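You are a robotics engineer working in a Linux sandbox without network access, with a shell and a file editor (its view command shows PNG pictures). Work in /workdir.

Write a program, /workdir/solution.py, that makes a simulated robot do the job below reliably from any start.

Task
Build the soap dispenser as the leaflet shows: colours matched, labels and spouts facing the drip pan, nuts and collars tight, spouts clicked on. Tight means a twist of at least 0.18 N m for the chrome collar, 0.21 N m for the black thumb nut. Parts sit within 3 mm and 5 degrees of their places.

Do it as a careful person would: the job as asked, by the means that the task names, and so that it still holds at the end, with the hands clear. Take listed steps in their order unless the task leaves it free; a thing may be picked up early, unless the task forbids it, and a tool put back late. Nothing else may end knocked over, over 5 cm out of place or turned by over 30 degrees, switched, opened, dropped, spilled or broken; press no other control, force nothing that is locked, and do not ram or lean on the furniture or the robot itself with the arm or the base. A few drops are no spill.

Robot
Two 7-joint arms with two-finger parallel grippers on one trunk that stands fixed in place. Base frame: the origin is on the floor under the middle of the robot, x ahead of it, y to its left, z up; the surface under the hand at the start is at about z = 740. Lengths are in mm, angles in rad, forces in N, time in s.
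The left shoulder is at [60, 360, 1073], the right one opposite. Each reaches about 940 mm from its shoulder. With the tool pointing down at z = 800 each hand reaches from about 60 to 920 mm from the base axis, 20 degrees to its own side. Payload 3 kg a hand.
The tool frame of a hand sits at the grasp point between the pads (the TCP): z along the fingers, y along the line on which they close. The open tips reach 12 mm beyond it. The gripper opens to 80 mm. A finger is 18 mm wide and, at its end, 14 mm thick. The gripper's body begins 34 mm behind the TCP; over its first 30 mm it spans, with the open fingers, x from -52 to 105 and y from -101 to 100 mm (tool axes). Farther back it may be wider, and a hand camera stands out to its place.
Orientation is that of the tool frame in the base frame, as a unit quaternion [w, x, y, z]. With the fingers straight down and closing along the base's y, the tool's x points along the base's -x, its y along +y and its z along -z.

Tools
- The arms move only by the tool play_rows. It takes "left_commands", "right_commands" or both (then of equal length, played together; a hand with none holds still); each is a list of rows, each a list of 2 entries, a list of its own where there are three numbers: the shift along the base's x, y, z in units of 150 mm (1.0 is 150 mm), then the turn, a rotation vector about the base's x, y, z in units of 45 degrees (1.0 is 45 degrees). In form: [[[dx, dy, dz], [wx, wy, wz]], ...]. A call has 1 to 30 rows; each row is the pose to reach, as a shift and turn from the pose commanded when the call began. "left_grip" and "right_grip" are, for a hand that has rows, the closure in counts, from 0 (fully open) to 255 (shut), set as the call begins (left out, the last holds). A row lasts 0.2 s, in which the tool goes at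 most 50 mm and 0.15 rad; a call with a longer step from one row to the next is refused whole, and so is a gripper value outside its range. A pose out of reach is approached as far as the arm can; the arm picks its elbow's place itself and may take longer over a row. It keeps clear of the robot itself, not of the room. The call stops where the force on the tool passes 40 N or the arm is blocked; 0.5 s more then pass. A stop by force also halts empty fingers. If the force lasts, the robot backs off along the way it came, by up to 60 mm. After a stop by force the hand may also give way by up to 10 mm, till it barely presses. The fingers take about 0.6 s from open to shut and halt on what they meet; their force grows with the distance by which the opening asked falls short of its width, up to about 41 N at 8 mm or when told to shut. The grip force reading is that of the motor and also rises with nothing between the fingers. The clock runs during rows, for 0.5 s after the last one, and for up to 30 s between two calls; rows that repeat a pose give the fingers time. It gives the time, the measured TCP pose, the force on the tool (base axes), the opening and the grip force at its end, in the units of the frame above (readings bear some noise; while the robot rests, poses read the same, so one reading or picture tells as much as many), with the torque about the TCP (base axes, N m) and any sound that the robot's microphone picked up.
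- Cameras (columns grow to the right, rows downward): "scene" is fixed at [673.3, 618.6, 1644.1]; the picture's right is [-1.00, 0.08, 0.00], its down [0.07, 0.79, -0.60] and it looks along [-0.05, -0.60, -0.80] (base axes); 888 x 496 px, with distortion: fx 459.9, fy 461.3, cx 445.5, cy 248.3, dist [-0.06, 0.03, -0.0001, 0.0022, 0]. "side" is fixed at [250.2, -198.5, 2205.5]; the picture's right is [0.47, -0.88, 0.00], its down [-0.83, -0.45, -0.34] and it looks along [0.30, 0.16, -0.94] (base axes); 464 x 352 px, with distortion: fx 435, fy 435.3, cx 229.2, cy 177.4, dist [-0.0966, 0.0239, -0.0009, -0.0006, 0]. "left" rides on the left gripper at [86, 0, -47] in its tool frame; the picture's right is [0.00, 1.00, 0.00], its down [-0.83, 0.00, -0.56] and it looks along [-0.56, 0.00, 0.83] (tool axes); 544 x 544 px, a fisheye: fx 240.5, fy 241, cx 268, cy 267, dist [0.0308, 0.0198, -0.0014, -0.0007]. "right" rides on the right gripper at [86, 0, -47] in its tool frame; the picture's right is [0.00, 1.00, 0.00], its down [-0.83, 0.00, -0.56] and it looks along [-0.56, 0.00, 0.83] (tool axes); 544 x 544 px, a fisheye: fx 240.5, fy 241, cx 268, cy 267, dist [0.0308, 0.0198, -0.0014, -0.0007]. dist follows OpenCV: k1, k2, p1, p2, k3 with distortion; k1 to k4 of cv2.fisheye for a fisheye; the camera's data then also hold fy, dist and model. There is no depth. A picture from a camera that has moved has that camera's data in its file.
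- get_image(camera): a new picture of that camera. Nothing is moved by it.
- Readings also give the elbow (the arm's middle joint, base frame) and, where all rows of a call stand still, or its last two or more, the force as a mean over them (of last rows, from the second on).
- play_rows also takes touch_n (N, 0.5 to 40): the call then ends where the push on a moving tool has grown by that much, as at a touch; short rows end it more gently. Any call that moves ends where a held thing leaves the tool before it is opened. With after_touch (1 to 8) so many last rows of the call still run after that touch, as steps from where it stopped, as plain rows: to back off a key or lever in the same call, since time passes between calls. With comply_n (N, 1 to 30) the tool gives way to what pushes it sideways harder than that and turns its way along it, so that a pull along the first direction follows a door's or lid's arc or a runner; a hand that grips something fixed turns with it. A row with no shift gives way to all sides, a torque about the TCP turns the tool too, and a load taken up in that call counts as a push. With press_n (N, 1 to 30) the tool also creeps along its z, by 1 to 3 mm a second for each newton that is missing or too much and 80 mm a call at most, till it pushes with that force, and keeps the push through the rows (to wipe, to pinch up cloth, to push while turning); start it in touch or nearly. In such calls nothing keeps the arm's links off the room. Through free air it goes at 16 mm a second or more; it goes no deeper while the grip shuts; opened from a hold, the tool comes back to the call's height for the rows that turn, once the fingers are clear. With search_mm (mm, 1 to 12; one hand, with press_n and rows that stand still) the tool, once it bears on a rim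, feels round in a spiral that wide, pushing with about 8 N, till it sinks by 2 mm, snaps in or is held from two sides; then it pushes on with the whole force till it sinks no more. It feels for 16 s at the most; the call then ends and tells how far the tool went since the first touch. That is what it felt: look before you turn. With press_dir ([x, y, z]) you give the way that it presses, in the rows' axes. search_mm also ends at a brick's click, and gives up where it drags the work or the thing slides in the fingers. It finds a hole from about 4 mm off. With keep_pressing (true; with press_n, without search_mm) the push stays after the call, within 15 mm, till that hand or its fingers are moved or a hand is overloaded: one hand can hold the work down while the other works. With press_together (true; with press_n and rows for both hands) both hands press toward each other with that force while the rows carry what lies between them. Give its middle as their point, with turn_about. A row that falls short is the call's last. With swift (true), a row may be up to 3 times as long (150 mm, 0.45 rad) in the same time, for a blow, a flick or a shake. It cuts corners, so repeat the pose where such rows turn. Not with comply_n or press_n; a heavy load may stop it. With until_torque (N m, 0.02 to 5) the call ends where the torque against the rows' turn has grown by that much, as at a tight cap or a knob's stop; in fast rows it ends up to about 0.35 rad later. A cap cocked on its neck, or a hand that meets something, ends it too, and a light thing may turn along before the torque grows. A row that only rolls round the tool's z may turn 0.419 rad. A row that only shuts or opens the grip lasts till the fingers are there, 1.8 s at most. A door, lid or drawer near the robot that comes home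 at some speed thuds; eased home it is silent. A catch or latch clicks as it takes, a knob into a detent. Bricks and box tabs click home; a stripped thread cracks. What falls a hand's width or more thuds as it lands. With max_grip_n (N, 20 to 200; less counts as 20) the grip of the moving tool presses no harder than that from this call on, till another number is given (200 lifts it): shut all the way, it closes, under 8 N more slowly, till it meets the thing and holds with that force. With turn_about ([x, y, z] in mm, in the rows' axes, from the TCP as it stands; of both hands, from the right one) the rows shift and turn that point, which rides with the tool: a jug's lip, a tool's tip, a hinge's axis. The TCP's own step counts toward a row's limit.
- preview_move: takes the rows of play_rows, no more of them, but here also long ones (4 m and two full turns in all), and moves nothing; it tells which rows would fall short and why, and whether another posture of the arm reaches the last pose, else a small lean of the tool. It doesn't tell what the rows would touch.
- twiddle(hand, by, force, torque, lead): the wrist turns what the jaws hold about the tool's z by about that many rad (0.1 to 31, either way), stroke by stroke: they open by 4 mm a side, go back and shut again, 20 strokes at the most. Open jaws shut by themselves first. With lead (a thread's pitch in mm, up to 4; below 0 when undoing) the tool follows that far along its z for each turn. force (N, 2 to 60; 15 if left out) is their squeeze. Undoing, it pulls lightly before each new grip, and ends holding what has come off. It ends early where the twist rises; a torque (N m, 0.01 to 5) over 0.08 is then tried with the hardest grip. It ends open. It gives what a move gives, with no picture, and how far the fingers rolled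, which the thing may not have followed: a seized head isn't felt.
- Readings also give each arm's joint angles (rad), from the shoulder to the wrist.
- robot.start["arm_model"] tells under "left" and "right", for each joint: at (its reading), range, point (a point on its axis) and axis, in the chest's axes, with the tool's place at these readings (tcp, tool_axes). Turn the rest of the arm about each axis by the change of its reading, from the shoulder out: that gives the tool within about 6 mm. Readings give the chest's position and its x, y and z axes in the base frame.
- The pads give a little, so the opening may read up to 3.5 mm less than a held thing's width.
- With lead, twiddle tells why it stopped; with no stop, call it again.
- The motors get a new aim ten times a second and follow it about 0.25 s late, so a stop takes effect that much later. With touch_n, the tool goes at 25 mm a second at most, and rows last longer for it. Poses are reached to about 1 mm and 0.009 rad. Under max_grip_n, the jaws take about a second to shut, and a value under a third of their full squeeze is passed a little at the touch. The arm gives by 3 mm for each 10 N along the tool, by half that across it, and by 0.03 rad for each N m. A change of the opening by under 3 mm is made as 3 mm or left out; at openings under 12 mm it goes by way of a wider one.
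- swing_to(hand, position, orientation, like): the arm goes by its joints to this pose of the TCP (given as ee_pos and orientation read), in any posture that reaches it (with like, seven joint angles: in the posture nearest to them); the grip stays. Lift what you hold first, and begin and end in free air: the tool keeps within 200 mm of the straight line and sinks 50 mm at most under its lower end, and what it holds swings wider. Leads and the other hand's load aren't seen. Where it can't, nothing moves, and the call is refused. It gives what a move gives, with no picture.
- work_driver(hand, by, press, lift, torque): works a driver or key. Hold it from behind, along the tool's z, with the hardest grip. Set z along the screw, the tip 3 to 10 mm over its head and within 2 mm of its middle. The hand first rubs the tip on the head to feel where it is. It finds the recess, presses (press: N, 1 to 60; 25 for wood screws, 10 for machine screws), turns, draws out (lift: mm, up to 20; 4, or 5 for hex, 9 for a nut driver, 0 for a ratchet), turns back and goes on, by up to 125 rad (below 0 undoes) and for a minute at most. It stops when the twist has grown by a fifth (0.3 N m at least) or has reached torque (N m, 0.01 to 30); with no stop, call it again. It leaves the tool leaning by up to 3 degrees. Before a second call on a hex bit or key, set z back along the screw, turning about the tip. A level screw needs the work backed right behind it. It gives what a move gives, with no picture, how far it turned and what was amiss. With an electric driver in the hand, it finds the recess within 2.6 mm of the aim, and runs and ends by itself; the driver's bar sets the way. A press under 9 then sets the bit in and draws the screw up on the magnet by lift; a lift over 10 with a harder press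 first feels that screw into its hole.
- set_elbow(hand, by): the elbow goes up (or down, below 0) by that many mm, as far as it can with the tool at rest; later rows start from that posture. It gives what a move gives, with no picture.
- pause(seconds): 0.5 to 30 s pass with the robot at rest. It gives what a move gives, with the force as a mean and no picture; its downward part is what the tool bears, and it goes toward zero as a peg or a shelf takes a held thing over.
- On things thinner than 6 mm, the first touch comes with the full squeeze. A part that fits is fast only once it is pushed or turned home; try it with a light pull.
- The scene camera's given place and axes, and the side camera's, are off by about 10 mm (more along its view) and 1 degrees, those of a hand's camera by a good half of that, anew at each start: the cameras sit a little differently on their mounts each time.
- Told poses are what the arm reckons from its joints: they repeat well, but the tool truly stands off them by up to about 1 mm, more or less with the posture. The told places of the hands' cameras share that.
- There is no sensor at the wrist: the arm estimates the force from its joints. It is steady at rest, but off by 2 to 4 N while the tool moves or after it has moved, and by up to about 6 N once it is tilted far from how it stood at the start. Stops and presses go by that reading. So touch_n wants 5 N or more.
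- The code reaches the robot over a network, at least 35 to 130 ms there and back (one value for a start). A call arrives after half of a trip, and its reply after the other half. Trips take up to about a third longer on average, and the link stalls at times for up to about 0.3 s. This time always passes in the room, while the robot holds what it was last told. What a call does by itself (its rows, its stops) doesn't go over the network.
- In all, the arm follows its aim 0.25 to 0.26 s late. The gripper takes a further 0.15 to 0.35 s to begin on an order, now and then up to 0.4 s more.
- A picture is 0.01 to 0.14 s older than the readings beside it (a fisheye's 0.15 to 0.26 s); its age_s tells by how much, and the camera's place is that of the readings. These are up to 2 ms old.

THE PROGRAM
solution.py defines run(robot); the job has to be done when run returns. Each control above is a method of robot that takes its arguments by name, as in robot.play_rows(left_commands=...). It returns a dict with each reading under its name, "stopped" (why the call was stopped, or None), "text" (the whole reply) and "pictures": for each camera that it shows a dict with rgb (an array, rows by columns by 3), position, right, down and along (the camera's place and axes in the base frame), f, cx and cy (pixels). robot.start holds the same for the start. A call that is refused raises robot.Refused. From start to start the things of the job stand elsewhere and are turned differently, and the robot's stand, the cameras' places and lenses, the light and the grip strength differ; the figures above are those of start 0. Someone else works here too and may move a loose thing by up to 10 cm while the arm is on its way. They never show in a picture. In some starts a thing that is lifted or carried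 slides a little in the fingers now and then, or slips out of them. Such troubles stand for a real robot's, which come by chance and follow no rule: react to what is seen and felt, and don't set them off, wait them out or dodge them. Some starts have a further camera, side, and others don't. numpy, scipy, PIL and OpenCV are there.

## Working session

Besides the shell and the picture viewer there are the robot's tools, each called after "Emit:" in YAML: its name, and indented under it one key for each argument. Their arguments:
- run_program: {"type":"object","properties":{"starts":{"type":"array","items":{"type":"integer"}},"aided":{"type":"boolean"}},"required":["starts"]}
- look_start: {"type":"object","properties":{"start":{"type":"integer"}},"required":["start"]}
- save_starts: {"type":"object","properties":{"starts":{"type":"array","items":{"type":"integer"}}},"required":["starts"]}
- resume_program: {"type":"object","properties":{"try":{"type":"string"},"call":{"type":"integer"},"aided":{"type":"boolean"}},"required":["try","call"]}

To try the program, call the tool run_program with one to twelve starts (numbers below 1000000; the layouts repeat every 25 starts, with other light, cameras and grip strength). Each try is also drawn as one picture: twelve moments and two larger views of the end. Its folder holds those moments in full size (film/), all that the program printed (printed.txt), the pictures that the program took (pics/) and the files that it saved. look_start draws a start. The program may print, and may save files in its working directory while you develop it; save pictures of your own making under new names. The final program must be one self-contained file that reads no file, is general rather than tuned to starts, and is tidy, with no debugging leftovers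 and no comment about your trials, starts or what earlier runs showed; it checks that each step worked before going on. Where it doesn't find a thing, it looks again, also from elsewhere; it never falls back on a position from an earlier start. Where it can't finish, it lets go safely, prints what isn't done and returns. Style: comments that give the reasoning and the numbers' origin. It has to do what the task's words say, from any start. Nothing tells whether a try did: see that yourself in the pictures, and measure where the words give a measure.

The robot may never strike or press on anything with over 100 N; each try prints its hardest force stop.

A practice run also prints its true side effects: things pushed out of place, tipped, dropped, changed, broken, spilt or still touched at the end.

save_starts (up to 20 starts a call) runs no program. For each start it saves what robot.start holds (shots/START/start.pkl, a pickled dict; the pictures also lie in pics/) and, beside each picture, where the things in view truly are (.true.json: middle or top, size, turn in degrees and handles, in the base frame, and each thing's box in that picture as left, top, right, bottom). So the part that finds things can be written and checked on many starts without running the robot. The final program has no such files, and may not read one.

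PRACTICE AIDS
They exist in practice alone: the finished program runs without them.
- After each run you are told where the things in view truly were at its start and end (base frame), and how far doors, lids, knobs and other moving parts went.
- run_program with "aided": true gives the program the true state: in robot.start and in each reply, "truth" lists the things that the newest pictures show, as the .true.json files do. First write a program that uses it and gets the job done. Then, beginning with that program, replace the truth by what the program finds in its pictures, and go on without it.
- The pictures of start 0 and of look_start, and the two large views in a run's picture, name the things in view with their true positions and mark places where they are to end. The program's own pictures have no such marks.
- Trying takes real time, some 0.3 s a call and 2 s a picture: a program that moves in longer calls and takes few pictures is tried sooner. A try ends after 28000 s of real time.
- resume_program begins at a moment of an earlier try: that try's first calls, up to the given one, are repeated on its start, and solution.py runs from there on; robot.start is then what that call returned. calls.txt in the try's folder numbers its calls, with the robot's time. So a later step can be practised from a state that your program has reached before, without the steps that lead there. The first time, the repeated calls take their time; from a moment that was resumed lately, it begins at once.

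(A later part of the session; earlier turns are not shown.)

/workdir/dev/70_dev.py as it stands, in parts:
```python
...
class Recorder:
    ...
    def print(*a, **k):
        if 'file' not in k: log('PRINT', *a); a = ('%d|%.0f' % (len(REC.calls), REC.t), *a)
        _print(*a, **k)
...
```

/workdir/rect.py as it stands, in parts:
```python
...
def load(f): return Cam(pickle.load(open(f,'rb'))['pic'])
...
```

```bash
cd /workdir && cut -c1-210 runs/017_start1/log.txt | sed -n '20,110p'
```

```text
32|49     r travel 22 739.9,-395.0,975.3 d -0.1,0.0,0.3 a0.2 F 0.6,-0.6,0.4 Mz0.00 j-1.541 g80.0/0  
34|51     r travel 7 659.6,-195.0,934.8 d -0.4,0.0,-0.2 a0.4 F 1.3,-0.3,-0.9 Mz-0.05 j-1.660 g80.0/0  
36|54     r travel 11 670.2,-285.0,945.5 d 0.2,0.0,0.5 a0.2 F 1.0,1.0,1.0 Mz-0.07 j-1.887 g80.0/0  
38|56     r travel 8 750.0,-255.3,985.1 d 0.0,-0.3,0.1 a0.3 F 0.1,0.2,0.1 Mz0.01 j-2.822 g80.0/0  
39|56   fit begin base e0.64 d -0.2,-0.2,-0.0 r -0.0,0.0,0.1  pic 17
39|56   fit begin bar e0.90 d 0.0,-0.0,-0.0 r -0.0,-0.0,0.0 tru -0.0,0.9,-0.5 pic 17
39|56   fit begin gtile e0.00 d -0.4,-0.3,-0.0 r 0.0,-0.0,-0.1 tru 0.5,140.2,0.0 pic 17
39|56   fit begin gtile e0.00 d -0.4,0.1,0.0 r 0.0,-0.0,0.2 tru 0.4,69.9,-0.0 pic 17
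39|56   fit begin gtile e0.60 d -0.5,0.1,-0.1 r -0.0,0.0,-0.3 tru 0.4,-0.1,0.1 pic 17
39|56   fit begin otile e0.75 d -0.4,-0.3,-0.1 r -0.0,0.0,-0.1 tru 0.5,0.3,0.1 pic 17
39|56   fit begin ptile e0.00 d -0.4,-0.3,-0.0 r 0.0,-0.0,-0.1 tru 0.5,70.2,0.0 pic 17
39|56   fit begin ptile e0.66 d -0.4,0.1,-0.0 r 0.0,0.0,0.3 tru 0.4,-0.1,0.0 pic 17
39|56   fit begin pump e0.65 d 0.4,-0.6,0.0 r 0.0,0.0,-0.0 tru -0.0,0.7,-0.5 pic 17
39|56   fit begin pump e0.68 d 0.6,-0.7,0.0 r 0.0,-0.0,-0.0 tru -0.1,0.9,-0.5 pic 17
39|56   fit begin pump e0.60 d 0.5,-1.1,0.0 r -0.0,0.0,-0.0 tru 0.0,1.2,-0.5 pic 17
39|56 SEARCH search_table 33s gflask 853.1,219.4,803.5 t0 e0.69 ; oflask 717.9,362.6,795.7 t0 e0.82 ; pflask 794.1,145.4,803.7 t0 e0.69 ; pan 622.5,-62.7,755.0 t0 e0.87 ; grid 610.1,-406.2,758.0 t0 e0.64 ; gspo
39|56 LABEL gflask ok
39|56 LABEL oflask 3.6,3.6,12.7,12.7,0.0,0.0,0.0,0.0
39|56 LABEL pflask ok
39|56 PLAN pan 622.5,-62.7,755.0 t0  left lean 0>0 w2/16 final cost 0.4
40|91     r travel 22 470.3,-429.6,1019.3 d 0.3,0.4,-0.7 a0.3 F -0.1,0.1,1.1 Mz-0.02 j-0.250 g80.0/0  
41|96     l travel 19 600.3,-62.4,830.1 d -0.2,0.3,-0.2 a0.2 F -0.4,-1.5,1.0 Mz0.09 j-0.602 g17.2/0  
42|96   fit approach pan e0.95 d -0.1,-0.2,0.0 r 0.0,-0.0,-0.4 tru 0.6,2.9,-0.0 pic 18
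43|97     l line 1 600.5,-62.5,822.8 d 0.1,0.3,0.5 a0.2 F -0.3,-1.6,1.3 Mz0.03 j-0.607 g17.2/0  
44|100     l lower 12 600.5,-62.7,764.8 d 0.1,0.1,-0.5 a0.3 F -2.0,-1.7,1.8 Mz0.14 j-0.583 g17.2/0  
45|101     l grip 1 600.6,-62.7,765.0 d 0.1,-0.0,0.2 a0.2 F -2.1,-1.9,1.7 Mz0.13 j-0.581 g2.0/34  
46|102     l line 1 600.0,-62.7,779.1 d -0.6,-0.0,-0.9 a0.2 F -0.1,-2.0,-0.8 Mz-0.04 j-0.586 g2.0/33  
47|104     l travel 8 691.0,-61.2,800.5 d 0.1,-0.5,0.6 a0.3 F -1.2,-0.7,0.1 Mz0.06 j-0.749 g2.0/34  
48|104   fit check_hold pan e0.93 d -0.1,0.2,0.8 r -0.1,-0.0,0.0 tru 1.1,3.0,-1.4 pic 19
48|104   base e0.70
49|105     l line 1 691.1,-60.8,795.9 d 0.2,-0.1,-0.0 a0.3 F -0.3,-0.9,0.1 Mz0.03 j-0.747 g2.0/35  
50|106     l lower 3 691.0,-60.8,784.5 d 0.1,-0.1,-0.4 a0.3 F 0.0,-1.8,1.2 Mz0.06 j-0.749 g2.0/34  
51|107     l lower 3 691.6,-61.1,779.5 d 0.7,-0.4,9.6 a0.3 F -0.8,-0.7,2.0 Mz0.08 j-0.749 g2.0/34 3 (left hand): the force on the tool changed by as much as w 
52|108     l lower 2 691.2,-60.6,779.5 d 0.3,0.1,9.6 a0.1 F -0.1,-0.8,2.7 Mz0.16 j-0.750 g2.0/34 2 (left hand): the force on the tool changed by as much as w 
53|110     l insert 2 691.1,-60.5,781.7 d -0.9,0.2,-0.8 a0.7 F 0.4,-1.2,1.2 Mz-0.01 j-0.757 g2.0/34  
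54|111     l lower 3 692.1,-60.8,779.7 d 0.1,-0.1,9.8 a0.2 F -0.3,-1.4,0.9 Mz-0.05 j-0.752 g2.0/34 3 (left hand): the force on the tool changed by as much as w 
55|112     l lower 2 692.2,-60.6,779.7 d 0.2,0.1,9.8 a0.2 F -0.4,-0.9,1.4 Mz0.02 j-0.756 g2.0/34 2 (left hand): the force on the tool changed by as much as w 
56|113     l insert 2 690.6,-60.3,782.8 d -0.8,-0.5,0.1 a0.4 F -0.4,-1.6,0.4 Mz-0.06 j-0.759 g2.0/34  
57|114     l lower 3 690.7,-59.6,779.9 d -0.7,0.2,10.0 a0.4 F 0.5,-1.9,0.1 Mz0.03 j-0.761 g2.0/34 2 (left hand): the force on the tool changed by as much as w 
58|115     l lower 2 691.7,-60.8,779.7 d 0.3,-1.0,9.8 a0.3 F -0.3,-1.8,0.4 Mz-0.10 j-0.750 g2.0/34 2 (left hand): the force on the tool changed by as much as w 
59|116     l insert 2 690.2,-58.8,783.1 d -0.1,1.0,0.4 a0.1 F 1.6,-2.1,-0.9 Mz0.02 j-0.750 g2.0/34  
60|117     l lower 3 690.4,-59.6,780.2 d 0.1,0.2,10.3 a0.2 F 0.6,-2.1,0.0 Mz0.07 j-0.754 g2.0/34 2 (left hand): the force on the tool changed by as much as w 
61|118     l lower 3 690.5,-59.3,780.3 d 0.2,0.5,10.4 a0.4 F 0.0,-0.7,0.4 Mz-0.01 j-0.759 g2.0/34 3 (left hand): the force on the tool changed by as much as w 
62|119     l insert 2 690.1,-60.2,783.2 d 0.3,0.5,-0.1 a0.6 F 2.2,-2.0,-0.6 Mz0.09 j-0.749 g2.0/34  
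63|120     l lower 3 689.9,-60.8,780.3 d 0.1,-0.1,10.4 a0.3 F -0.2,-2.5,0.2 Mz0.19 j-0.747 g2.0/34 3 (left hand): the force on the tool changed by as much as w 
64|122     l lower 3 690.1,-60.7,780.2 d 0.3,0.0,10.3 a0.3 F -0.2,-2.1,-0.3 Mz0.21 j-0.750 g2.0/34 3 (left hand): the force on the tool changed by as much as w 
65|122     l insert 2 690.3,-60.7,782.9 d -0.0,1.0,-0.3 a0.4 F 1.1,-1.0,-1.0 Mz0.11 j-0.761 g2.0/34  
66|124     l lower 3 690.2,-62.8,780.2 d -0.1,-1.1,10.3 a0.1 F 1.1,-2.2,0.2 Mz0.25 j-0.756 g2.0/34 3 (left hand): the force on the tool changed by as much as w 
67|125     l lower 3 690.3,-62.3,780.1 d -0.0,-0.6,10.2 a0.1 F -0.2,-1.0,-0.1 Mz0.18 j-0.754 g2.0/34 3 (left hand): the force on the tool changed by as much as w 
68|126     l insert 2 690.2,-61.8,782.8 d -1.2,-0.1,-0.3 a0.3 F 0.9,-1.6,-0.6 Mz-0.04 j-0.761 g2.0/34  
69|127     l lower 3 691.2,-62.1,777.5 d -0.2,-0.4,7.6 a0.8 F -0.6,-1.5,0.2 Mz0.08 j-0.773 g2.0/34 3 (left hand): the force on the tool changed by as much as w 
70|128     l grip 1 691.3,-62.0,777.6 d 0.1,0.1,0.1 a0.1 F -0.9,-1.8,0.8 Mz0.06 j-0.773 g14.0/0  
71|130     l line 6 690.7,-62.0,842.5 d -0.6,-0.0,-0.1 a0.0 F -0.9,-1.0,-0.1 Mz-0.13 j-0.778 g14.0/0  
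72|130   fit verify pan e0.90 d -0.2,0.9,-0.0 r -0.1,0.0,0.3 tru 1.3,-0.1,0.0 pic 20
72|130 PLAN grid 610.1,-406.2,758.0 t0  right lean 0>0 w4/16 final cost 0.5
73|135     l travel 16 469.7,430.4,1020.0 d -0.3,0.4,-0.0 a0.4 F 0.2,-1.3,-1.3 Mz-0.01 j-0.262 g14.0/0  
74|139     r travel 15 610.4,-406.3,837.1 d 0.3,-0.1,-0.2 a0.1 F 0.8,0.0,-0.4 Mz-0.05 j-1.035 g16.4/0  
75|139   fit approach grid e0.74 d 0.8,-0.6,0.0 r -0.0,0.0,-0.0 tru 0.1,0.8,0.0 pic 21
76|140     r line 1 610.6,-406.5,830.2 d -0.2,0.3,0.9 a0.1 F 0.2,-0.4,0.6 Mz-0.21 j-1.030 g16.4/0  
77|143     r lower 12 610.7,-406.9,771.5 d -0.1,-0.1,-0.8 a0.4 F -0.2,1.6,1.9 Mz0.00 j-0.983 g16.4/0  
78|144     r grip 1 610.7,-407.0,771.1 d -0.0,-0.1,-0.4 a0.0 F 0.5,1.2,1.6 Mz0.03 j-0.983 g3.2/34  
79|145     r line 1 610.1,-407.1,786.0 d -0.6,-0.1,-0.1 a0.2 F -0.3,-0.6,-0.5 Mz-0.15 j-0.991 g3.2/34  
80|146     r travel 16 634.0,-328.0,848.4 d -78.7,-267.9,33.3 a20.6 F 1.0,-0.7,1.4 Mz-0.09 j-1.011 g0.0/25 5 (right hand): the held thing left the tool; the commanded  
80|146 PRINT grid: it slipped out of the fingers
80|146 LET_GO 
81|148     r grip 1 633.9,-327.8,848.5 d -0.1,0.2,0.1 a0.1 F 0.0,0.4,1.0 Mz-0.10 j-1.014 g16.0/0  
82|150     r line 6 633.8,-328.3,913.4 d -0.1,-0.5,-0.1 a0.0 F 0.1,-0.5,1.2 Mz-0.18 j-1.061 g16.0/0  
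82|150 REVIEW 
83|154     r travel 18 654.2,-327.5,900.1 d 0.1,0.3,0.1 a0.3 F 0.3,-0.8,1.0 Mz-0.04 j1.089 g79.6/0  
85|157     r travel 10 609.0,-327.8,900.1 d -0.1,0.0,0.1 a0.3 F 0.3,-0.8,1.2 Mz-0.19 j0.099 g79.6/0  
87|160     r travel 13 654.0,-327.8,899.6 d -0.1,0.0,-0.4 a0.4 F 0.8,-1.4,1.1 Mz-0.03 j-1.382 g79.6/0  
89|163     r travel 13 654.5,-328.0,900.5 d 0.4,-0.2,0.5 a0.4 F 0.3,0.4,0.3 Mz-0.04 j-2.845 g79.6/0  
90|163   fit confirm gspout e0.61 d -0.1,-0.8,0.0 r -0.0,-0.0,-1.9 tru 0.2,0.6,-0.5 pic 25
90|163   fit confirm ospout e0.73 d 0.5,-0.1,-0.1 r 0.0,0.0,-0.0 tru 0.1,0.7,-0.6 pic 25
90|163   fit search grid e0.49 d -0.8,-4.2,2.9 r 0.9,1.6,0.5 tru -97.9,-333.9,-18.7 pic 25
90|163 SEARCH review 0s grid 711.9,-64.1,776.7 t2 e0.49 tru -97.9,-333.9,-18.7
90|163 LABEL oflask 3.6,3.6,13.1,13.1,0.0,0.0,0.0,0.0
90|163 PLAN grid 711.9,-64.1,776.7 t2  left lean 2>0 w4/16 final cost 0.6
91|169     r travel 22 469.8,-429.8,1019.4 d -0.2,0.2,-0.6 a0.2 F 1.2,-0.1,0.8 Mz-0.12 j-0.337 g79.6/0  
92|173     l travel 19 712.7,-64.5,855.8 d 0.4,-0.2,-0.1 a0.0 F -0.4,-1.9,1.2 Mz-0.03 j-0.812 g17.2/0  
93|173   fit approach grid e0.28 d -0.3,-0.9,0.0 r -0.0,0.0,-1.5 tru -97.6,-333.1,-18.7 pic 26
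93|173 REVIEW 
94|177     l travel 15 469.8,430.4,1019.7 d -0.2,0.4,-0.3 a0.4 F -0.3,-3.0,0.2 Mz-0.16 j-0.284 g17.2/0  
95|180     r travel 12 711.8,-63.0,899.8 d -0.1,1.1,-0.2 a0.3 F 0.9,0.5,0.4 Mz-0.06 j1.197 g79.6/0  
97|183     r travel 10 673.3,-86.6,900.3 d 0.3,-0.0,0.3 a0.2 F 1.1,-0.1,0.6 Mz-0.25 j0.241 g79.6/0  
99|187     r travel 13 711.7,-64.3,899.6 d -0.2,-0.2,-0.4 a0.4 F -0.4,-0.3,1.1 Mz-0.08 j-1.262 g79.6/0  
101|190     r travel 13 711.6,-64.0,900.1 d -0.3,0.1,0.1 a0.2 F -0.3,-0.8,1.3 Mz-0.02 j-2.770 g79.6/0  
103|196     r travel 26 469.7,-430.2,1021.0 d -0.3,-0.2,1.0 a0.3 F 0.8,1.2,-0.4 Mz-0.07 j0.241 g79.6/0  
104|199     l travel 14 711.9,-19.0,900.4 d -0.0,0.1,0.4 a0.5 F 0.8,-0.7,1.5 Mz-0.10 j-0.833 g80.0/0  
105|199   fit confirm bar e0.91 d -0.2,0.1,0.0 r -0.0,-0.0,0.0 tru 0.2,0.8,-0.5 pic 31
105|199   fit confirm pan e0.96 d 0.8,-0.4,0.6 r -0.0,-0.1,-0.7 tru 0.5,0.3,-0.6 pic 31
```

```bash
cd /workdir && cut -c1-210 runs/017_start6/log.txt | tail -42
```

```text
64|130     r line 1 713.8,-61.0,812.9 d -0.1,-0.4,0.2 a0.3 F 0.1,-0.1,-1.6 Mz0.08 j-0.974 g3.1/40  
65|131     r lower 3 714.0,-61.2,802.0 d 0.1,-0.6,0.0 a0.5 F -0.8,0.2,-1.4 Mz0.01 j-0.967 g3.1/40  
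66|132     r lower 5 713.9,-60.0,788.5 d 0.0,0.6,7.0 a0.3 F -0.5,0.8,-0.3 Mz0.08 j-0.977 g3.1/40 5 (right hand): the force on the tool changed by as much as  
67|134     r grip 1 713.9,-60.0,788.5 d 0.0,0.0,0.0 a0.0 F -0.6,0.6,-0.6 Mz0.08 j-0.977 g16.4/0  
68|135     r line 6 713.1,-60.2,853.3 d -0.8,-0.2,-0.2 a0.0 F -0.3,0.2,-1.7 Mz0.01 j-0.990 g16.4/0  
69|135   fit verify grid e0.69 d 0.3,0.9,0.1 r 0.1,-0.0,0.3 tru -0.2,-0.5,0.0 pic 23
69|135 PLAN gtile 628.5,285.7,762.0 t0  left lean 28>28 w44/56 final cost 14.9
70|139     r travel 13 470.7,-430.5,1020.0 d 0.7,-0.5,0.0 a0.5 F -0.2,-0.2,-1.3 Mz-0.02 j-0.197 g16.4/0  
71|142     l travel 12 625.4,285.6,848.5 d -0.3,-0.2,0.5 a0.3 F 1.0,0.3,0.6 Mz0.24 j1.061 g55.8/0  
72|142   fit approach gtile e0.54 d -2.4,-0.2,-0.1 r 0.0,-0.0,-11.7 tru 1.9,-0.5,0.1 pic 24
72|142 PLAN gtile 626.1,285.5,761.9 t0  right lean 21>21 w4/16 final cost 6.9
73|146     l travel 9 471.1,429.5,1019.5 d 1.1,-0.5,-0.5 a0.2 F 1.6,0.6,0.6 Mz-0.01 j-0.283 g55.8/0  
74|151     r travel 22 623.6,272.3,849.2 d 0.2,-0.8,-0.4 a0.2 F 1.2,0.8,0.3 Mz0.06 j-0.538 g16.4/0  
75|151   fit approach gtile e0.38 d 2.5,0.4,0.0 r 0.0,-0.0,11.3 tru -0.7,-0.9,0.1 pic 25
75|151 PLAN gtile 628.7,285.9,761.9 t0  right lean 42>42 w44/56 final cost 16.8
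76|154     r travel 19 625.4,284.8,899.3 d -0.8,-1.2,51.2 a4.0 F 0.1,0.3,-0.3 Mz-0.30 j1.210 g56.2/0  
76|154 PRINT green tile: the right hand did not get there (None)
76|154 LET_GO 
76|154 PLAN gtile 628.7,285.9,761.9 t0  right lean 42>42 w44/56 final cost 16.8
77|155     r travel 7 625.5,284.9,899.8 d -0.7,-1.1,51.7 a4.0 F 0.3,0.3,0.0 Mz-0.30 j1.208 g56.2/0  
77|155 PRINT green tile: the right hand did not get there (None)
77|155 LET_GO 
77|155 PLAN gtile 628.7,285.9,761.9 t0  right lean 42>42 w44/56 final cost 16.8
78|156     r travel 7 625.5,284.9,899.8 d -0.7,-1.1,51.7 a4.0 F 0.3,0.4,0.0 Mz-0.31 j1.208 g56.2/0  
78|156 PRINT green tile: the right hand did not get there (None)
78|156 LET_GO 
78|156 PLAN gtile 628.7,285.9,761.9 t0  right lean 42>42 w44/56 final cost 16.8
79|157     r travel 7 625.5,284.9,899.8 d -0.7,-1.1,51.7 a4.0 F 0.3,0.4,0.0 Mz-0.30 j1.208 g56.2/0  
79|157 PRINT green tile: the right hand did not get there (None)
79|157 LET_GO 
79|157 PLAN gtile 628.7,285.9,761.9 t0  right lean 42>42 w44/56 final cost 16.8
80|158     r travel 7 625.5,284.9,899.8 d -0.7,-1.1,51.7 a4.0 F 0.3,0.4,0.0 Mz-0.31 j1.208 g56.2/0  
80|158 PRINT green tile: the right hand did not get there (None)
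80|158 LET_GO 
80|158 PLAN gtile 628.7,285.9,761.9 t0  right lean 42>42 w44/56 final cost 16.8
81|159     r travel 7 625.5,284.9,899.8 d -0.7,-1.1,51.7 a4.0 F 0.3,0.3,0.0 Mz-0.30 j1.208 g56.2/0  
81|159 PRINT green tile: the right hand did not get there (None)
81|159 LET_GO 
81|159 PRINT Stopped: the green tile could not be put in its place.
81|159 LET_GO 
82|163     r travel 16 469.6,-429.5,1020.6 d -0.4,0.5,0.6 a0.2 F 0.8,0.9,-1.3 Mz-0.06 j0.073 g56.2/0  
82|163 PRINT Not done: bar, green tile, orange tile, purple tile, pump, pump, pump, green flask, orange flask, purple flask, green spout, orange spout, purple spout, nut, nut, collar, collar, collar.
```

```bash
cd /workdir && python3 - <<'E'
import pickle
d=pickle.load(open('runs/017_start6/rec.pkl','rb'))
print(d['calls'][75][2]['text'][:1500])
E
grep -n "PLAN\|PRINT\|SEARCH\|fit approach\|fit check\|fit verify" runs/017_start4/log.txt | cut -c1-200 | sed -n '1,200p' | awk 'NR>38' | head -70
```

```text
t: 154.3
left_ee_pos: [470.8, 430.1, 1019.7]
left_orientation: [0.001, 0.0, 1.0, -0.002]
left_wrist_force: [1.9, 0.4, 0.1]
left_ft_torque: [-0.15, 0.23, -0.11]
left_finger_gap: 55.8
left_finger_force: 0.0
left_joint angles: [-0.51, -0.347, 0.333, 2.564, 0.147, 0.913, -0.284]
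left_elbow: [43.1, 319.8, 1396.9]
right_ee_pos: [625.4, 284.6, 898.9]
right_orientation: [0.344, -0.024, 0.939, -0.004]
right_wrist_force: [0.1, 0.3, -0.3]
right_ft_torque: [-0.05, 0.02, -0.3]
right_finger_gap: 56.2
right_finger_force: 0.1
right_joint angles: [1.136, 1.112, -0.393, 0.993, -0.361, 0.698, 1.21]
right_elbow: [222.0, -86.0, 1144.1]
right hand out of reach, approached as far as the arm can: row 13 (row 13: the arm would meet the other arm; short by 1.0 mm and 0.07 rad)
right joints allow a turn about the tool's z of: [0.0, -3.665]
chest position: [-0.1, -0.1, 1072.9]
chest axes: [[1.0, 0.0, 0.0], [0.0, 1.0, 0.0], [0.0, 0.0, 1.0]]
229:198|414 PRINT bar: the hand met something on its way down
245:210|446 SEARCH review 3s bar None
263:239|494 SEARCH search_table 3s bar None
283:271|551 SEARCH search_table 4s bar 568.5,33.2,743.3 t17 e0.49 tru 292.5,-98.2,18.7
289:278|576 SEARCH inspect 1s bar 564.8,-36.4,742.5 t0 e0.34 tru 296.2,-28.6,19.5
290:278|576 PLAN bar 564.8,-36.4,742.5 t0 aside right lean 0>0 w46/58 to 634.9,-254.4 cost 12.6
293:281|585   fit approach bar e0.30 d 0.8,-2.3,0.0 r 0.0,0.0,-0.1 tru 295.3,-26.3,19.5 pic 92
309:297|616 SEARCH review 0s 
310:297|616 PRINT bar: the jaws shut to 0.0 mm, not 46
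312:297|616 PLAN bar 565.7,-38.7,742.5 t0 aside right lean 0>0 w46/58 to 634.9,-254.4 cost 16.6
315:300|625   fit approach bar e0.30 d -0.4,0.3,0.0 r -0.0,-0.0,0.1 tru 295.8,-26.6,19.5 pic 98
331:316|654 SEARCH review 0s 
332:316|654 PRINT bar: the jaws shut to 0.0 mm, not 46
334:316|654 PLAN bar 565.2,-38.4,742.5 t0 aside right lean 21>21 w46/58 to 634.9,-254.4 cost 16.8
337:319|662   fit approach bar e0.36 d -0.1,1.6,-0.0 r 0.0,0.0,-1.1 tru 295.9,-28.2,19.5 pic 104
338:319|662 PLAN bar 565.1,-36.8,742.5 t0 aside right lean 21>21 w46/58 to 634.9,-254.4 cost 16.8
340:321|665   fit approach bar e0.36 d -0.1,0.3,0.0 r -0.0,-0.0,-0.2 tru 295.9,-28.5,19.5 pic 105
356:337|695 SEARCH review 0s 
357:337|695 PRINT bar: the jaws shut to 0.0 mm, not 46
359:337|695 PRINT green flask: the bar could not be put in its place
362:337|695 PLAN gflask 861.7,159.5,803.4 t0  left lean 7>7 w24/44 final cost 3.0
364:338|700 PRINT green flask: the left hand did not get there (None)
367:338|700 PLAN gflask 861.7,159.5,803.4 t0  left lean 7>7 w24/44 final cost 3.0
369:339|703 PRINT green flask: the left hand did not get there (None)
372:339|703 PLAN gflask 861.7,159.5,803.4 t0  left lean 7>7 w24/44 final cost 3.0
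374:340|706 PRINT green flask: the left hand did not get there (None)
377:340|706 PLAN gflask 861.7,159.5,803.4 t0  left lean 7>7 w24/44 final cost 3.0
379:341|708 PRINT green flask: the left hand did not get there (None)
382:341|708 PLAN gflask 861.7,159.5,803.4 t0  left lean 7>7 w24/44 final cost 3.0
384:342|711 PRINT green flask: the left hand did not get there (None)
386:342|711 PRINT Stopped: the green flask could not be put in its place.
389:343|713 PRINT Not done: bar, pump, pump, pump, green flask, orange flask, purple flask, green spout, orange spout, purple spout, nut, nut, collar, collar, collar.
```

```bash
cd /workdir && cat src/30_vision.py
```

```text
# --------------------------------------------------------------------------------------------
# Seeing: pictures of the hand cameras, and fitting models to the edges in them.
# --------------------------------------------------------------------------------------------

# Hue (degrees), how far from it still counts, and the least saturation.
HUES = {"teal": (178, 24, 0.16), "orange": (28, 13, 0.36), "green": (128, 27, 0.22), "purple": (272, 35, 0.2)}
TONES = [*HUES, "black"]


def sample(image, uv):
    uv = np.asarray(uv, np.float32)
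    return cv2.remap(image, uv[..., 0], uv[..., 1], cv2.INTER_LINEAR)


class Camera:
    """What is learnt about a hand's camera: how it sits on its mount, how far its arm stands off
    the told poses, and its colour cast."""

    def __init__(self):
        self.nominal, self.mount, self.drift, self.whites = None, np.eye(4), np.eye(4), []

    def balance(self, rgb):
        """Scale the colours so that the table, the largest pale thing in view, is a neutral 180."""
        pixels = rgb[::6, ::6].reshape(-1, 3).astype(np.float32)
        pale = pixels[pixels.min(1) > np.percentile(pixels.min(1), 88)]
        if len(self.whites) < 9:                                 # close-ups show too little table
            self.whites.append(np.median(pale, axis=0))
        return rgb * (180 / np.median(self.whites, axis=0)).astype(np.float32)


class View:
    """One picture of a fisheye camera."""

    def __init__(self, picture, camera, tool, gap):
        # The camera is rigid with the tool, so its place follows from the tool's: the fingers and
        # what they hold then always stand at the same place in the picture.
        if camera.nominal is None:
            axes = Rotation.from_matrix(np.transpose([picture[k] for k in ("right", "down", "along")]))
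            camera.nominal = inverse(tool) @ pose(picture["position"], axes.as_matrix())
        self.told, self.camera = tool @ camera.nominal, camera
        self.focal, self.centre = np.array([picture["f"], picture["fy"]]), np.array([picture["cx"], picture["cy"]])
        self.dist = [*picture["dist"][::-1], 1]
        self.tool, self.hand = tool, hand_solids(gap).only(slice(0, 5)).at(tool)
        self.image = cv2.GaussianBlur(camera.balance(picture["rgb"]), (0, 0), 0.6)
        # Most of a picture is smooth, so the median step between pixels is the grain.
        middle = self.image[100:300, 100:440]
        self.grain = max(float(np.median(np.linalg.norm(np.diff(middle, axis=0), axis=-1))), 1.5)
        hue, saturation, value = cv2.split(cv2.cvtColor(cv2.GaussianBlur(self.image, (0, 0), 0.8), cv2.COLOR_RGB2HSV))
        tones = [np.clip((spread - np.abs(wrap(hue - middle))) / 8 + 0.5, 0, 1)
                 * np.clip((saturation - least) / 0.1 + 0.5, 0, 1) * np.clip(value / 15 - 1, 0, 1)
                 for middle, spread, least in HUES.values()]
        tones.append(np.clip((85 - value) / 25, 0, 1) * np.clip((0.35 - saturation) / 0.1, 0, 1))
        self.tones = {name: (255 * t).astype(np.uint8) for name, t in zip(TONES, tones)}

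    def moved(self, tool):
        """The same camera with its open hand at another pose, to tell what it would see there."""
        view = copy.copy(self)
        view.told, view.hand = tool @ self.camera.nominal, hand_solids(80).only(slice(0, 5)).at(tool)
        return view

    @property
    def T(self):
        return self.camera.drift @ self.told @ self.camera.mount

    @property
    def eye(self):
        return self.T[:3, 3]

    def project(self, points):
        c = place(inverse(self.T), points)
        r = np.hypot(c[..., 0], c[..., 1]) + 1e-9
        angle = np.arctan2(r, c[..., 2])
        scale = angle * np.polyval(self.dist, np.minimum(angle, 1.6) ** 2) / r
        return c[..., :2] * scale[..., None] * self.focal + self.centre

    def rays(self, uv):
        """Sight lines in the camera's own axes."""
        q = (uv - self.centre) / self.focal
        angle = bent = np.linalg.norm(q, axis=-1, keepdims=True) + 1e-12
        for _ in range(6):
            angle = bent / np.polyval(self.dist, angle ** 2)
        return np.concatenate([q * np.sin(angle) / bent, np.cos(angle)], -1)

    def sees(self, points, margin=1.5):
        """Which points lie inside the picture's circle and are not behind the hand."""
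        uv = self.project(points)
        size = np.array(self.image.shape[1::-1])
        inside = (np.linalg.norm(uv - self.centre, axis=-1) < 1.18 * self.focal[0]) & ((uv > 5) & (uv < size - 6)).all(-1)
        inside[inside] = ~self.hand.hide(points[inside], self.eye, margin)
        return inside

    def contour(self, shape, T, others):
        """The shape's visible edge points, with their pixels, directions there and outward normals.
        The other solids may hide it; None says that nothing does, not even the hand."""
        points, tangent, outward, outline, _ = shape.contour(T, self.eye)
        keep = np.ones(len(points), bool)
        if others is not None:
            keep = self.sees(points)
            keep[keep] = ~(shape.solids.at(T) + others).hide(points[keep], self.eye)
        points, uv = points[keep], self.project(points[keep])
        along = self.project(points + 0.3 * tangent[keep]) - uv
        # An edge seen end on has many points in few pixels: they count for less.
        weight = np.minimum(np.linalg.norm(along, axis=1) / 0.3, 1)
        along = unit(along)
        across = np.stack([-along[:, 1], along[:, 0]], 1)
        across[((self.project(points + 0.3 * outward[keep]) - uv) * across).sum(1) < 0] *= -1
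        return points, uv, along, across, outline[keep], weight

    def match(self, shape, T, others, reach, tone=None):
        """Look across each model edge for an edge in the picture, within reach (pixels).

        Returns the model points, the planes through the eye and the edges found (as normals in
        the camera's axes), and weights. With a tone, only edges where that tone ends count.
        """
        points, uv, along, across, outline, weight = self.contour(shape, T, others)
        if not len(points):
            return points, points, weight
        steps = np.arange(-reach - 1, reach + 1.01, 0.5)
        image = self.image if tone is None else self.tones[tone]
        profile = sum(sample(image, uv[:, None] + across[:, None] * steps[:, None] + k * along[:, None])
                      .astype(np.float32) for k in (-1.5, 0, 1.5)) / 3
        fall = profile[:, :-2] - profile[:, 2:]
        slope = np.linalg.norm(fall, axis=-1) / self.grain if tone is None else fall * outline[:, None] / 8
        peak = (slope[:, 1:-1] >= slope[:, 2:]) & (slope[:, 1:-1] > slope[:, :-2]) & (slope[:, 1:-1] > 1.5)
        merit = peak * np.clip(slope[:, 1:-1], 0, 16) ** 0.7 * np.exp(-0.5 * (steps[2:-2] / (0.6 * reach)) ** 2)
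        i = np.flatnonzero(peak.any(1))
        j = merit[i].argmax(1) + 1
        before, at, after = slope[i, j - 1], slope[i, j], slope[i, j + 1]
        found = uv[i] + across[i] * (steps[j + 1] + 0.25 * (before - after) / (before - 2 * at + after - 1e-6))[:, None]
        planes = unit(np.cross(self.rays(found), self.rays(found + 0.5 * along[i])))
        return points[i], planes, weight[i] * np.minimum(at / 6, 1)

    def residuals(self, points, planes):
        """Pixels between model points and the edges found, and how these change with a small
        screw motion of the points in the base frame, and of the camera in its own."""
        local = place(inverse(self.T), points)
        normal = planes * self.focal[0] / np.linalg.norm(local, axis=1, keepdims=True)
        world = normal @ self.T[:3, :3].T
        return (local * normal).sum(1), np.hstack([world, np.cross(points, world)]), -np.hstack([normal, np.cross(local, normal)])

    def evidence(self, shape, T, others, tone=None):
        """How well the picture bears the shape out: (sum of agreement, sum of weights).

        An edge that runs the model's way counts up to +1, one across it -1, so that clutter gives 0.
        """
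        points, uv, along, across, outline, weight = self.contour(shape, T, others)
        if not len(points):
            return 0.0, 0.0
        spots = uv[:, None] + across[:, None] * np.array([-0.6, 0, 0.6])[:, None]
        a, b = (((sample(self.image, spots + 0.7 * d[:, None]) - sample(self.image, spots - 0.7 * d[:, None])) ** 2)
                .sum(-1).mean(-1) for d in (across, along))
        agreement = (a - b) / (a + b + (4 * self.grain) ** 2)
        if tone:
            inside = sample(self.tones[tone], uv[:, None] + across[:, None] * np.array([-2.5, -1.2, 2.0])[:, None]) / 255
            agreement *= np.where(outline, inside[:, :2].max(1), inside.max(1))
        weight = weight * (200 / np.linalg.norm(points - self.eye, axis=1)) ** 2
        return float(agreement @ weight), float(weight.sum())


def robust_step(residual, slopes, weight, prior, offset, scale):
    """The step that best removes the residuals, with outliers set aside and a prior held to."""
    step = np.zeros(len(offset))
    for _ in range(5):
        w = weight / (1 + ((residual + slopes @ step) / scale) ** 2) ** 2
        step = -np.linalg.solve(slopes.T @ (slopes * w[:, None]) + prior, slopes.T @ (w * residual) + prior @ offset)
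    return step


def lever(frame):
    """Turns a small screw motion in the frame's axes, about its origin, into one in the base frame."""
    R, p = frame[:3, :3], frame[:3, 3]
    return np.block([[R, np.cross(p, R.T).T], [np.zeros((3, 3)), R]])


def stiffness(doubt):
    """The prior for doubts given in mm and degrees."""
    return np.diag(1 / np.r_[doubt[:3], np.radians(doubt[3:])] ** 2)


def fit(shape, T, views, others, doubt, frame=None, reaches=(5, 4, 3, 2, 1.5), tone=None):
    """Refine a pose. The doubt in it is given along and about the axes of the frame."""
    frame = shift(T[:3, 3]) if frame is None else frame
    moved = np.eye(4)
    for reach in reaches:
        now = frame @ moved @ inverse(frame) @ T
        rows = []
        for view in views:
            points, planes, weight = view.match(shape, now, others, reach, tone)
            residual, slopes, _ = view.residuals(points, planes)
            rows.append((residual, slopes @ lever(frame), weight))
        moved = screw(robust_step(*map(np.concatenate, zip(*rows)), stiffness(doubt), unscrew(moved), 0.3 * reach)) @ moved
    return frame @ moved @ inverse(frame) @ T


def calibrate(views, things, others, reaches, tone=None, mounts=True):
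    """Fit the cameras' mounts and the arms' drifts together with the places of things that lie flat."""
    cameras = list({view.camera: None for view in views})
    n, m = len(things), len(cameras)
    # The task puts a hand's camera about 6 mm and half a degree off, and the tool 1 mm.
    doubts = ([(50, 50, 1e-3, 1e-3, 1e-3, 20)] * n + [(3, 3, 3, 0.3, 0.3, 0.3)] * m
              + [(0.3, 0.3, 0.3, 0.02, 0.02, 0.02)] * m)
    prior = np.diag(np.concatenate([np.diag(stiffness(d)) for d in doubts]))
    middle = shift(things[0].T[:3, 3])
    for reach in reaches:
        rows = []
        for (k, thing), view in itertools.product(enumerate(things), views):
            points, planes, weight = view.match(thing.shape, thing.T, others(thing), reach, tone)
            residual, by_motion, by_mount = view.residuals(points, planes)
            slopes, c = np.zeros((len(points), n + 2 * m, 6)), cameras.index(view.camera)
            slopes[:, k] = by_motion @ lever(shift(thing.T[:3, 3]))
            slopes[:, n + c], slopes[:, n + m + c] = by_mount * mounts, -by_motion @ lever(middle)
            rows.append((residual, slopes.reshape(-1, 6 * len(doubts)), weight))
        so_far = ([np.zeros(6)] * n + [unscrew(c.mount) * mounts for c in cameras]
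                  + [unscrew(inverse(middle) @ c.drift @ middle) for c in cameras])
        steps = robust_step(*map(np.concatenate, zip(*rows)), prior, np.concatenate(so_far), 0.3 * reach)
        steps = [screw(step) for step in steps.reshape(-1, 6)]
        for thing, step in zip(things, steps):
            thing.T = about(thing.T[:3, 3], step) @ thing.T
        for c, camera in enumerate(cameras):
            camera.mount = camera.mount @ steps[n + c]
            camera.drift = about(middle[:3, 3], steps[n + m + c]) @ camera.drift


def centre_on_pads(camera, views):
    """Correct a camera's place by its view of the pads, which the arm's own errors don't touch."""
    shifts = []
    for view in views:
        if view.camera is camera:
            tool = camera.drift @ view.tool
            seen = fit(pads_shape(), tool, [view], None, (3, 3, 3, 1e-3, 1e-3, 1e-3), reaches=(8, 6, 4, 3, 2))
            shifts.append((tool - seen)[:3, 3] @ view.T[:3, :3])
    camera.mount = camera.mount @ shift(np.median(shifts, axis=0))
```

```bash
cd /workdir && sed -n '168,246p' runs/017_start4/log.txt | cut -c1-200; python3 - <<'E'
import pickle
d=pickle.load(open('/workdir/runs/017_start4/rec.pkl','rb'))
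print(d['calls'][363][2]['text'][:1500])
E
```

```text
151|289 PLAN bar 857.9,-72.7,750.5 t0 aside right lean 14>14 w46/58 to 634.9,-254.4 cost 18.1
152|293     r travel 11 858.9,-109.1,827.2 d -0.2,-0.4,-0.2 a0.2 F -2.9,-1.1,0.6 Mz0.00 j-2.719 g58.0/0  
153|293   fit approach bar e0.31 d -2.1,-0.7,0.0 r -0.0,0.0,-0.1 tru 5.1,8.4,11.5 pic 40
154|294     r line 1 857.0,-109.0,820.3 d 0.0,0.4,0.9 a0.1 F -1.1,-0.4,-0.9 Mz0.03 j-2.712 g58.0/0  
155|296     r lower 12 856.7,-109.8,779.7 d -0.3,-0.4,17.3 a0.2 F -0.8,-0.3,-1.1 Mz-0.04 j-2.719 g58.0/0 10 (right hand): the force on the tool changed by as much as 
156|297     r lower 4 857.5,-110.1,779.4 d 0.5,-0.7,17.0 a0.2 F -0.2,-0.5,-2.0 Mz-0.09 j-2.721 g57.7/0 2 (right hand): the force on the tool changed by as much as  
157|298     r grip 1 857.6,-110.1,779.4 d 0.1,-0.0,-0.0 a0.0 F 0.0,-0.5,-2.3 Mz-0.08 j-2.721 g58.0/0  
158|300     r line 4 857.4,-110.4,843.7 d -0.2,-0.3,-0.7 a0.0 F -2.7,0.2,-1.5 Mz-0.12 j-2.709 g58.0/0  
158|300 REVIEW 
160|308     r travel 35 809.4,-89.8,900.5 d 0.0,0.3,0.5 a0.5 F -0.2,-1.8,-1.4 Mz-0.03 j1.365 g79.8/0  
162|313     r travel 17 809.2,-90.0,899.9 d -0.2,0.1,-0.1 a0.1 F -1.8,-0.4,-1.3 Mz-0.09 j-0.648 g79.8/0  
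164|317     r travel 17 814.4,-102.5,900.5 d 0.5,0.5,0.5 a0.3 F -3.7,-1.2,0.3 Mz-0.11 j-2.691 g79.8/0  
166|322     r travel 22 469.5,-430.4,1019.3 d -0.5,-0.4,-0.7 a0.2 F -1.5,1.0,-0.3 Mz-0.18 j-0.236 g79.8/0  
167|327     l travel 21 775.3,8.9,900.6 d 0.7,0.7,0.6 a0.2 F 0.4,0.6,1.2 Mz0.03 j-2.080 g79.5/0  
168|327   fit confirm bar e0.23 d 1.9,1.6,-0.0 r -0.0,-0.0,0.1 tru 3.3,6.9,11.5 pic 44
168|327   witness bar 0.2,744.5
168|327   fit confirm gtile e0.59 d 0.3,-0.2,-0.0 r 0.0,-0.1,1.0 tru 0.5,2.5,3.9 pic 44
168|327   fit confirm otile e0.65 d 0.4,0.0,-0.0 r 0.0,-0.0,0.2 tru 0.9,-0.1,-0.0 pic 44
168|327   fit confirm ptile e0.55 d 0.6,0.1,-0.0 r -0.0,-0.0,0.1 tru 0.4,0.7,0.1 pic 44
168|327   fit confirm pan e0.83 d 0.4,0.2,0.1 r 0.0,0.0,-0.2 tru -0.2,0.8,-0.5 pic 44
168|327   fit confirm grid e0.71 d 0.0,-0.1,-0.1 r -0.0,-0.0,-0.3 tru 0.5,0.3,0.6 pic 44
168|327   fit search bar e0.10 d -0.5,-1.0,-0.6 r -0.1,-2.3,0.0 tru 78.2,-3.6,-90.4 pic 44
168|327 SEARCH review 4s bar 865.9,-65.1,753.4 t8 e0.36 tru -4.9,0.1,8.6
168|327 PRINT bar: the hand met something on its way down
168|327 LET_GO 
168|327 INSPECT bar
169|336     l travel 19 469.1,429.7,1019.3 d -0.9,-0.3,-0.7 a0.7 F 1.2,-1.3,0.8 Mz-0.13 j-0.155 g79.5/0  
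170|342     r travel 22 814.1,-102.9,839.4 d -0.0,-0.2,-0.2 a0.4 F -0.9,0.2,-0.4 Mz0.10 j-1.646 g79.8/0  
172|347     r travel 22 812.2,-103.6,805.1 d 0.1,-0.2,0.5 a0.2 F -1.1,-0.2,-1.6 Mz-0.02 j-3.170 g79.8/0  
174|353     r travel 29 470.1,-430.1,1019.6 d 0.1,-0.1,-0.4 a0.5 F -1.4,1.2,-1.7 Mz-0.16 j-0.286 g79.8/0  
175|359     l travel 26 758.2,-23.9,839.7 d 0.1,0.4,0.1 a0.2 F -0.3,0.0,2.6 Mz0.09 j-2.021 g79.5/0  
176|359   fit search bar e0.14 d 0.6,-0.9,0.1 r -0.1,-1.3,0.2 tru 77.0,-3.7,-91.1 pic 47
176|359 SEARCH inspect 2s bar 860.3,-59.4,750.5 t0 e0.36 tru 0.7,-5.6,11.5
176|359 PLAN bar 860.3,-59.4,750.5 t0 aside right lean 21>21 w46/58 to 634.9,-254.4 cost 18.3
177|366     l travel 22 469.6,429.3,1020.6 d -0.4,-0.7,0.6 a0.3 F 0.3,-1.7,1.9 Mz-0.04 j-0.143 g79.5/0  
178|373     r travel 30 860.9,-95.2,828.1 d -0.1,0.3,0.1 a0.3 F -2.7,0.1,-0.6 Mz-0.17 j-2.581 g58.0/0  
179|373   fit approach bar e0.45 d -3.5,-0.2,-0.0 r -0.0,0.0,0.4 tru 4.2,-5.4,11.5 pic 48
179|373 PLAN bar 856.8,-59.6,750.5 t0 aside right lean 21>21 w46/58 to 634.9,-254.4 cost 18.3
180|376     r travel 11 857.8,-96.1,827.5 d 0.1,-0.4,-0.5 a0.3 F -1.2,0.2,-2.6 Mz-0.17 j-2.581 g58.0/0  
181|376   fit approach bar e0.44 d -0.3,0.0,-0.0 r -0.0,0.0,-0.5 tru 4.6,-5.4,11.5 pic 49
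182|378     r line 1 856.9,-95.2,821.0 d -0.1,0.5,1.0 a0.5 F -1.7,0.3,-2.1 Mz-0.02 j-2.580 g58.0/0  
183|380     r lower 12 857.7,-95.7,780.0 d 0.7,-0.0,17.0 a0.2 F -1.1,-0.3,-1.9 Mz-0.07 j-2.580 g58.0/0 11 (right hand): the force on the tool changed by as much as 
184|382     r lower 4 857.4,-95.8,779.7 d 0.4,-0.1,16.7 a0.2 F -7.0,-0.9,6.0 Mz-0.22 j-2.578 g58.0/1 3 (right hand): the force on the tool changed by as much as  
185|382     r grip 1 857.3,-95.9,779.7 d -0.1,-0.1,0.0 a0.1 F -1.2,-0.2,-1.6 Mz-0.14 j-2.578 g57.7/0  
186|384     r line 4 857.1,-96.0,844.2 d -0.2,-0.1,-0.5 a0.0 F -2.9,-1.2,-2.6 Mz-0.17 j-2.576 g58.0/0  
186|384 REVIEW 
188|392     r travel 35 805.1,-79.1,900.9 d -0.1,-0.2,0.9 a0.1 F -1.3,0.0,-0.3 Mz0.00 j1.389 g79.8/0  
190|396     r travel 13 807.7,-85.0,900.0 d -0.0,0.7,0.0 a0.5 F -0.6,1.1,-1.0 Mz-0.04 j-0.127 g79.8/0  
192|400     r travel 17 815.9,-109.2,899.7 d 0.2,-0.6,-0.3 a0.0 F -1.2,0.1,-0.1 Mz-0.02 j-2.183 g79.8/0  
194|403     r travel 10 805.2,-78.5,899.8 d -0.0,0.4,-0.2 a0.2 F -1.4,-0.6,-0.8 Mz-0.12 j-3.157 g79.8/0  
196|410     r travel 26 469.4,-430.2,1019.7 d -0.6,-0.2,-0.3 a0.2 F -0.7,-0.4,0.0 Mz-0.09 j-0.253 g79.8/0  
197|414     l travel 17 782.2,24.0,899.9 d -0.1,-0.2,-0.1 a0.1 F -0.4,0.9,0.4 Mz-0.09 j-1.587 g79.5/0  
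198|414   fit confirm bar e0.23 d 1.4,-1.1,0.0 r 0.0,0.0,0.1 tru 3.2,-4.3,11.5 pic 54
198|414   witness bar 0.2,930.8
198|414   fit confirm gtile e0.59 d -0.2,1.0,0.1 r -0.0,-0.1,-0.4 tru 0.7,1.5,3.9 pic 54
198|414   fit confirm otile e0.55 d -0.3,-0.3,-0.1 r 0.0,0.0,-0.1 tru 1.2,0.2,0.1 pic 54
198|414   fit confirm ptile e0.59 d 0.8,-0.5,0.2 r -0.0,-0.1,-0.1 tru -0.4,1.2,-0.1 pic 54
198|414   fit confirm pan e0.84 d -0.0,-0.1,0.4 r -0.0,0.2,0.0 tru -0.2,0.9,-0.9 pic 54
198|414   fit confirm grid e0.71 d 0.1,-0.2,0.7 r -0.2,0.0,0.3 tru 0.4,0.6,-0.1 pic 54
198|414   fit search bar e0.05 d 0.3,0.3,0.3 r 0.0,0.4,-0.2 tru 77.4,-4.8,-91.3 pic 54
198|414 SEARCH review 3s bar None
198|414 PRINT bar: the hand met something on its way down
198|414 LET_GO 
198|414 REVIEW 
199|421     l travel 15 469.4,430.5,1020.2 d -0.6,0.5,0.2 a0.3 F 0.1,-1.5,0.6 Mz0.29 j-0.154 g79.5/0  
200|425     r travel 13 804.9,-79.4,900.1 d -0.3,-0.5,0.1 a0.3 F -2.9,0.1,-1.4 Mz-0.22 j1.489 g79.8/0  
202|428     r travel 13 808.3,-84.8,900.0 d 0.6,0.8,0.0 a0.3 F -1.7,0.2,-0.4 Mz0.00 j-0.044 g79.8/0  
204|432     r travel 17 815.3,-109.4,899.7 d -0.4,-0.8,-0.3 a0.3 F -1.3,0.8,-2.0 Mz0.07 j-2.103 g79.8/0  
206|435     r travel 10 805.9,-78.2,900.8 d 0.7,0.7,0.8 a0.3 F -0.3,-0.8,0.2 Mz-0.09 j-3.114 g79.8/0  
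208|441     r travel 26 469.5,-431.1,1019.0 d -0.5,-1.1,-1.0 a0.5 F -1.3,0.9,-0.6 Mz-0.09 j-0.428 g79.8/0  
209|446     l travel 17 782.1,24.4,899.8 d -0.2,0.2,-0.2 a0.3 F 0.3,0.7,1.7 Mz0.05 j-1.585 g79.5/0  
210|446   fit confirm gtile e0.58 d 0.0,0.2,0.1 r -0.0,-0.1,0.2 tru 0.7,1.4,3.8 pic 59
210|446   fit confirm otile e0.57 d 0.1,-0.0,-0.1 r -0.0,0.0,0.2 tru 1.1,0.3,0.2 pic 59
210|446   fit confirm ptile e0.60 d 0.1,0.2,0.1 r -0.0,-0.1,-0.2 tru -0.4,1.1,-0.2 pic 59
210|446   fit confirm pan e0.84 d 0.1,-0.0,0.1 r 0.0,0.1,-0.0 tru -0.3,1.0,-1.0 pic 59
210|446   fit confirm grid e0.70 d 0.1,-0.1,0.1 r -0.1,0.0,0.0 tru 0.3,0.7,-0.2 pic 59
210|446   fit search bar e0.05 d 0.5,0.5,0.4 r -0.2,-0.4,-0.1 tru 77.2,-5.1,-91.3 pic 59
210|446 SEARCH review 3s bar None
210|446 SURVEY Traceback (most recent call last):
  File "<stdin>", line 3, in <module>
IndexError: list index out of range
```

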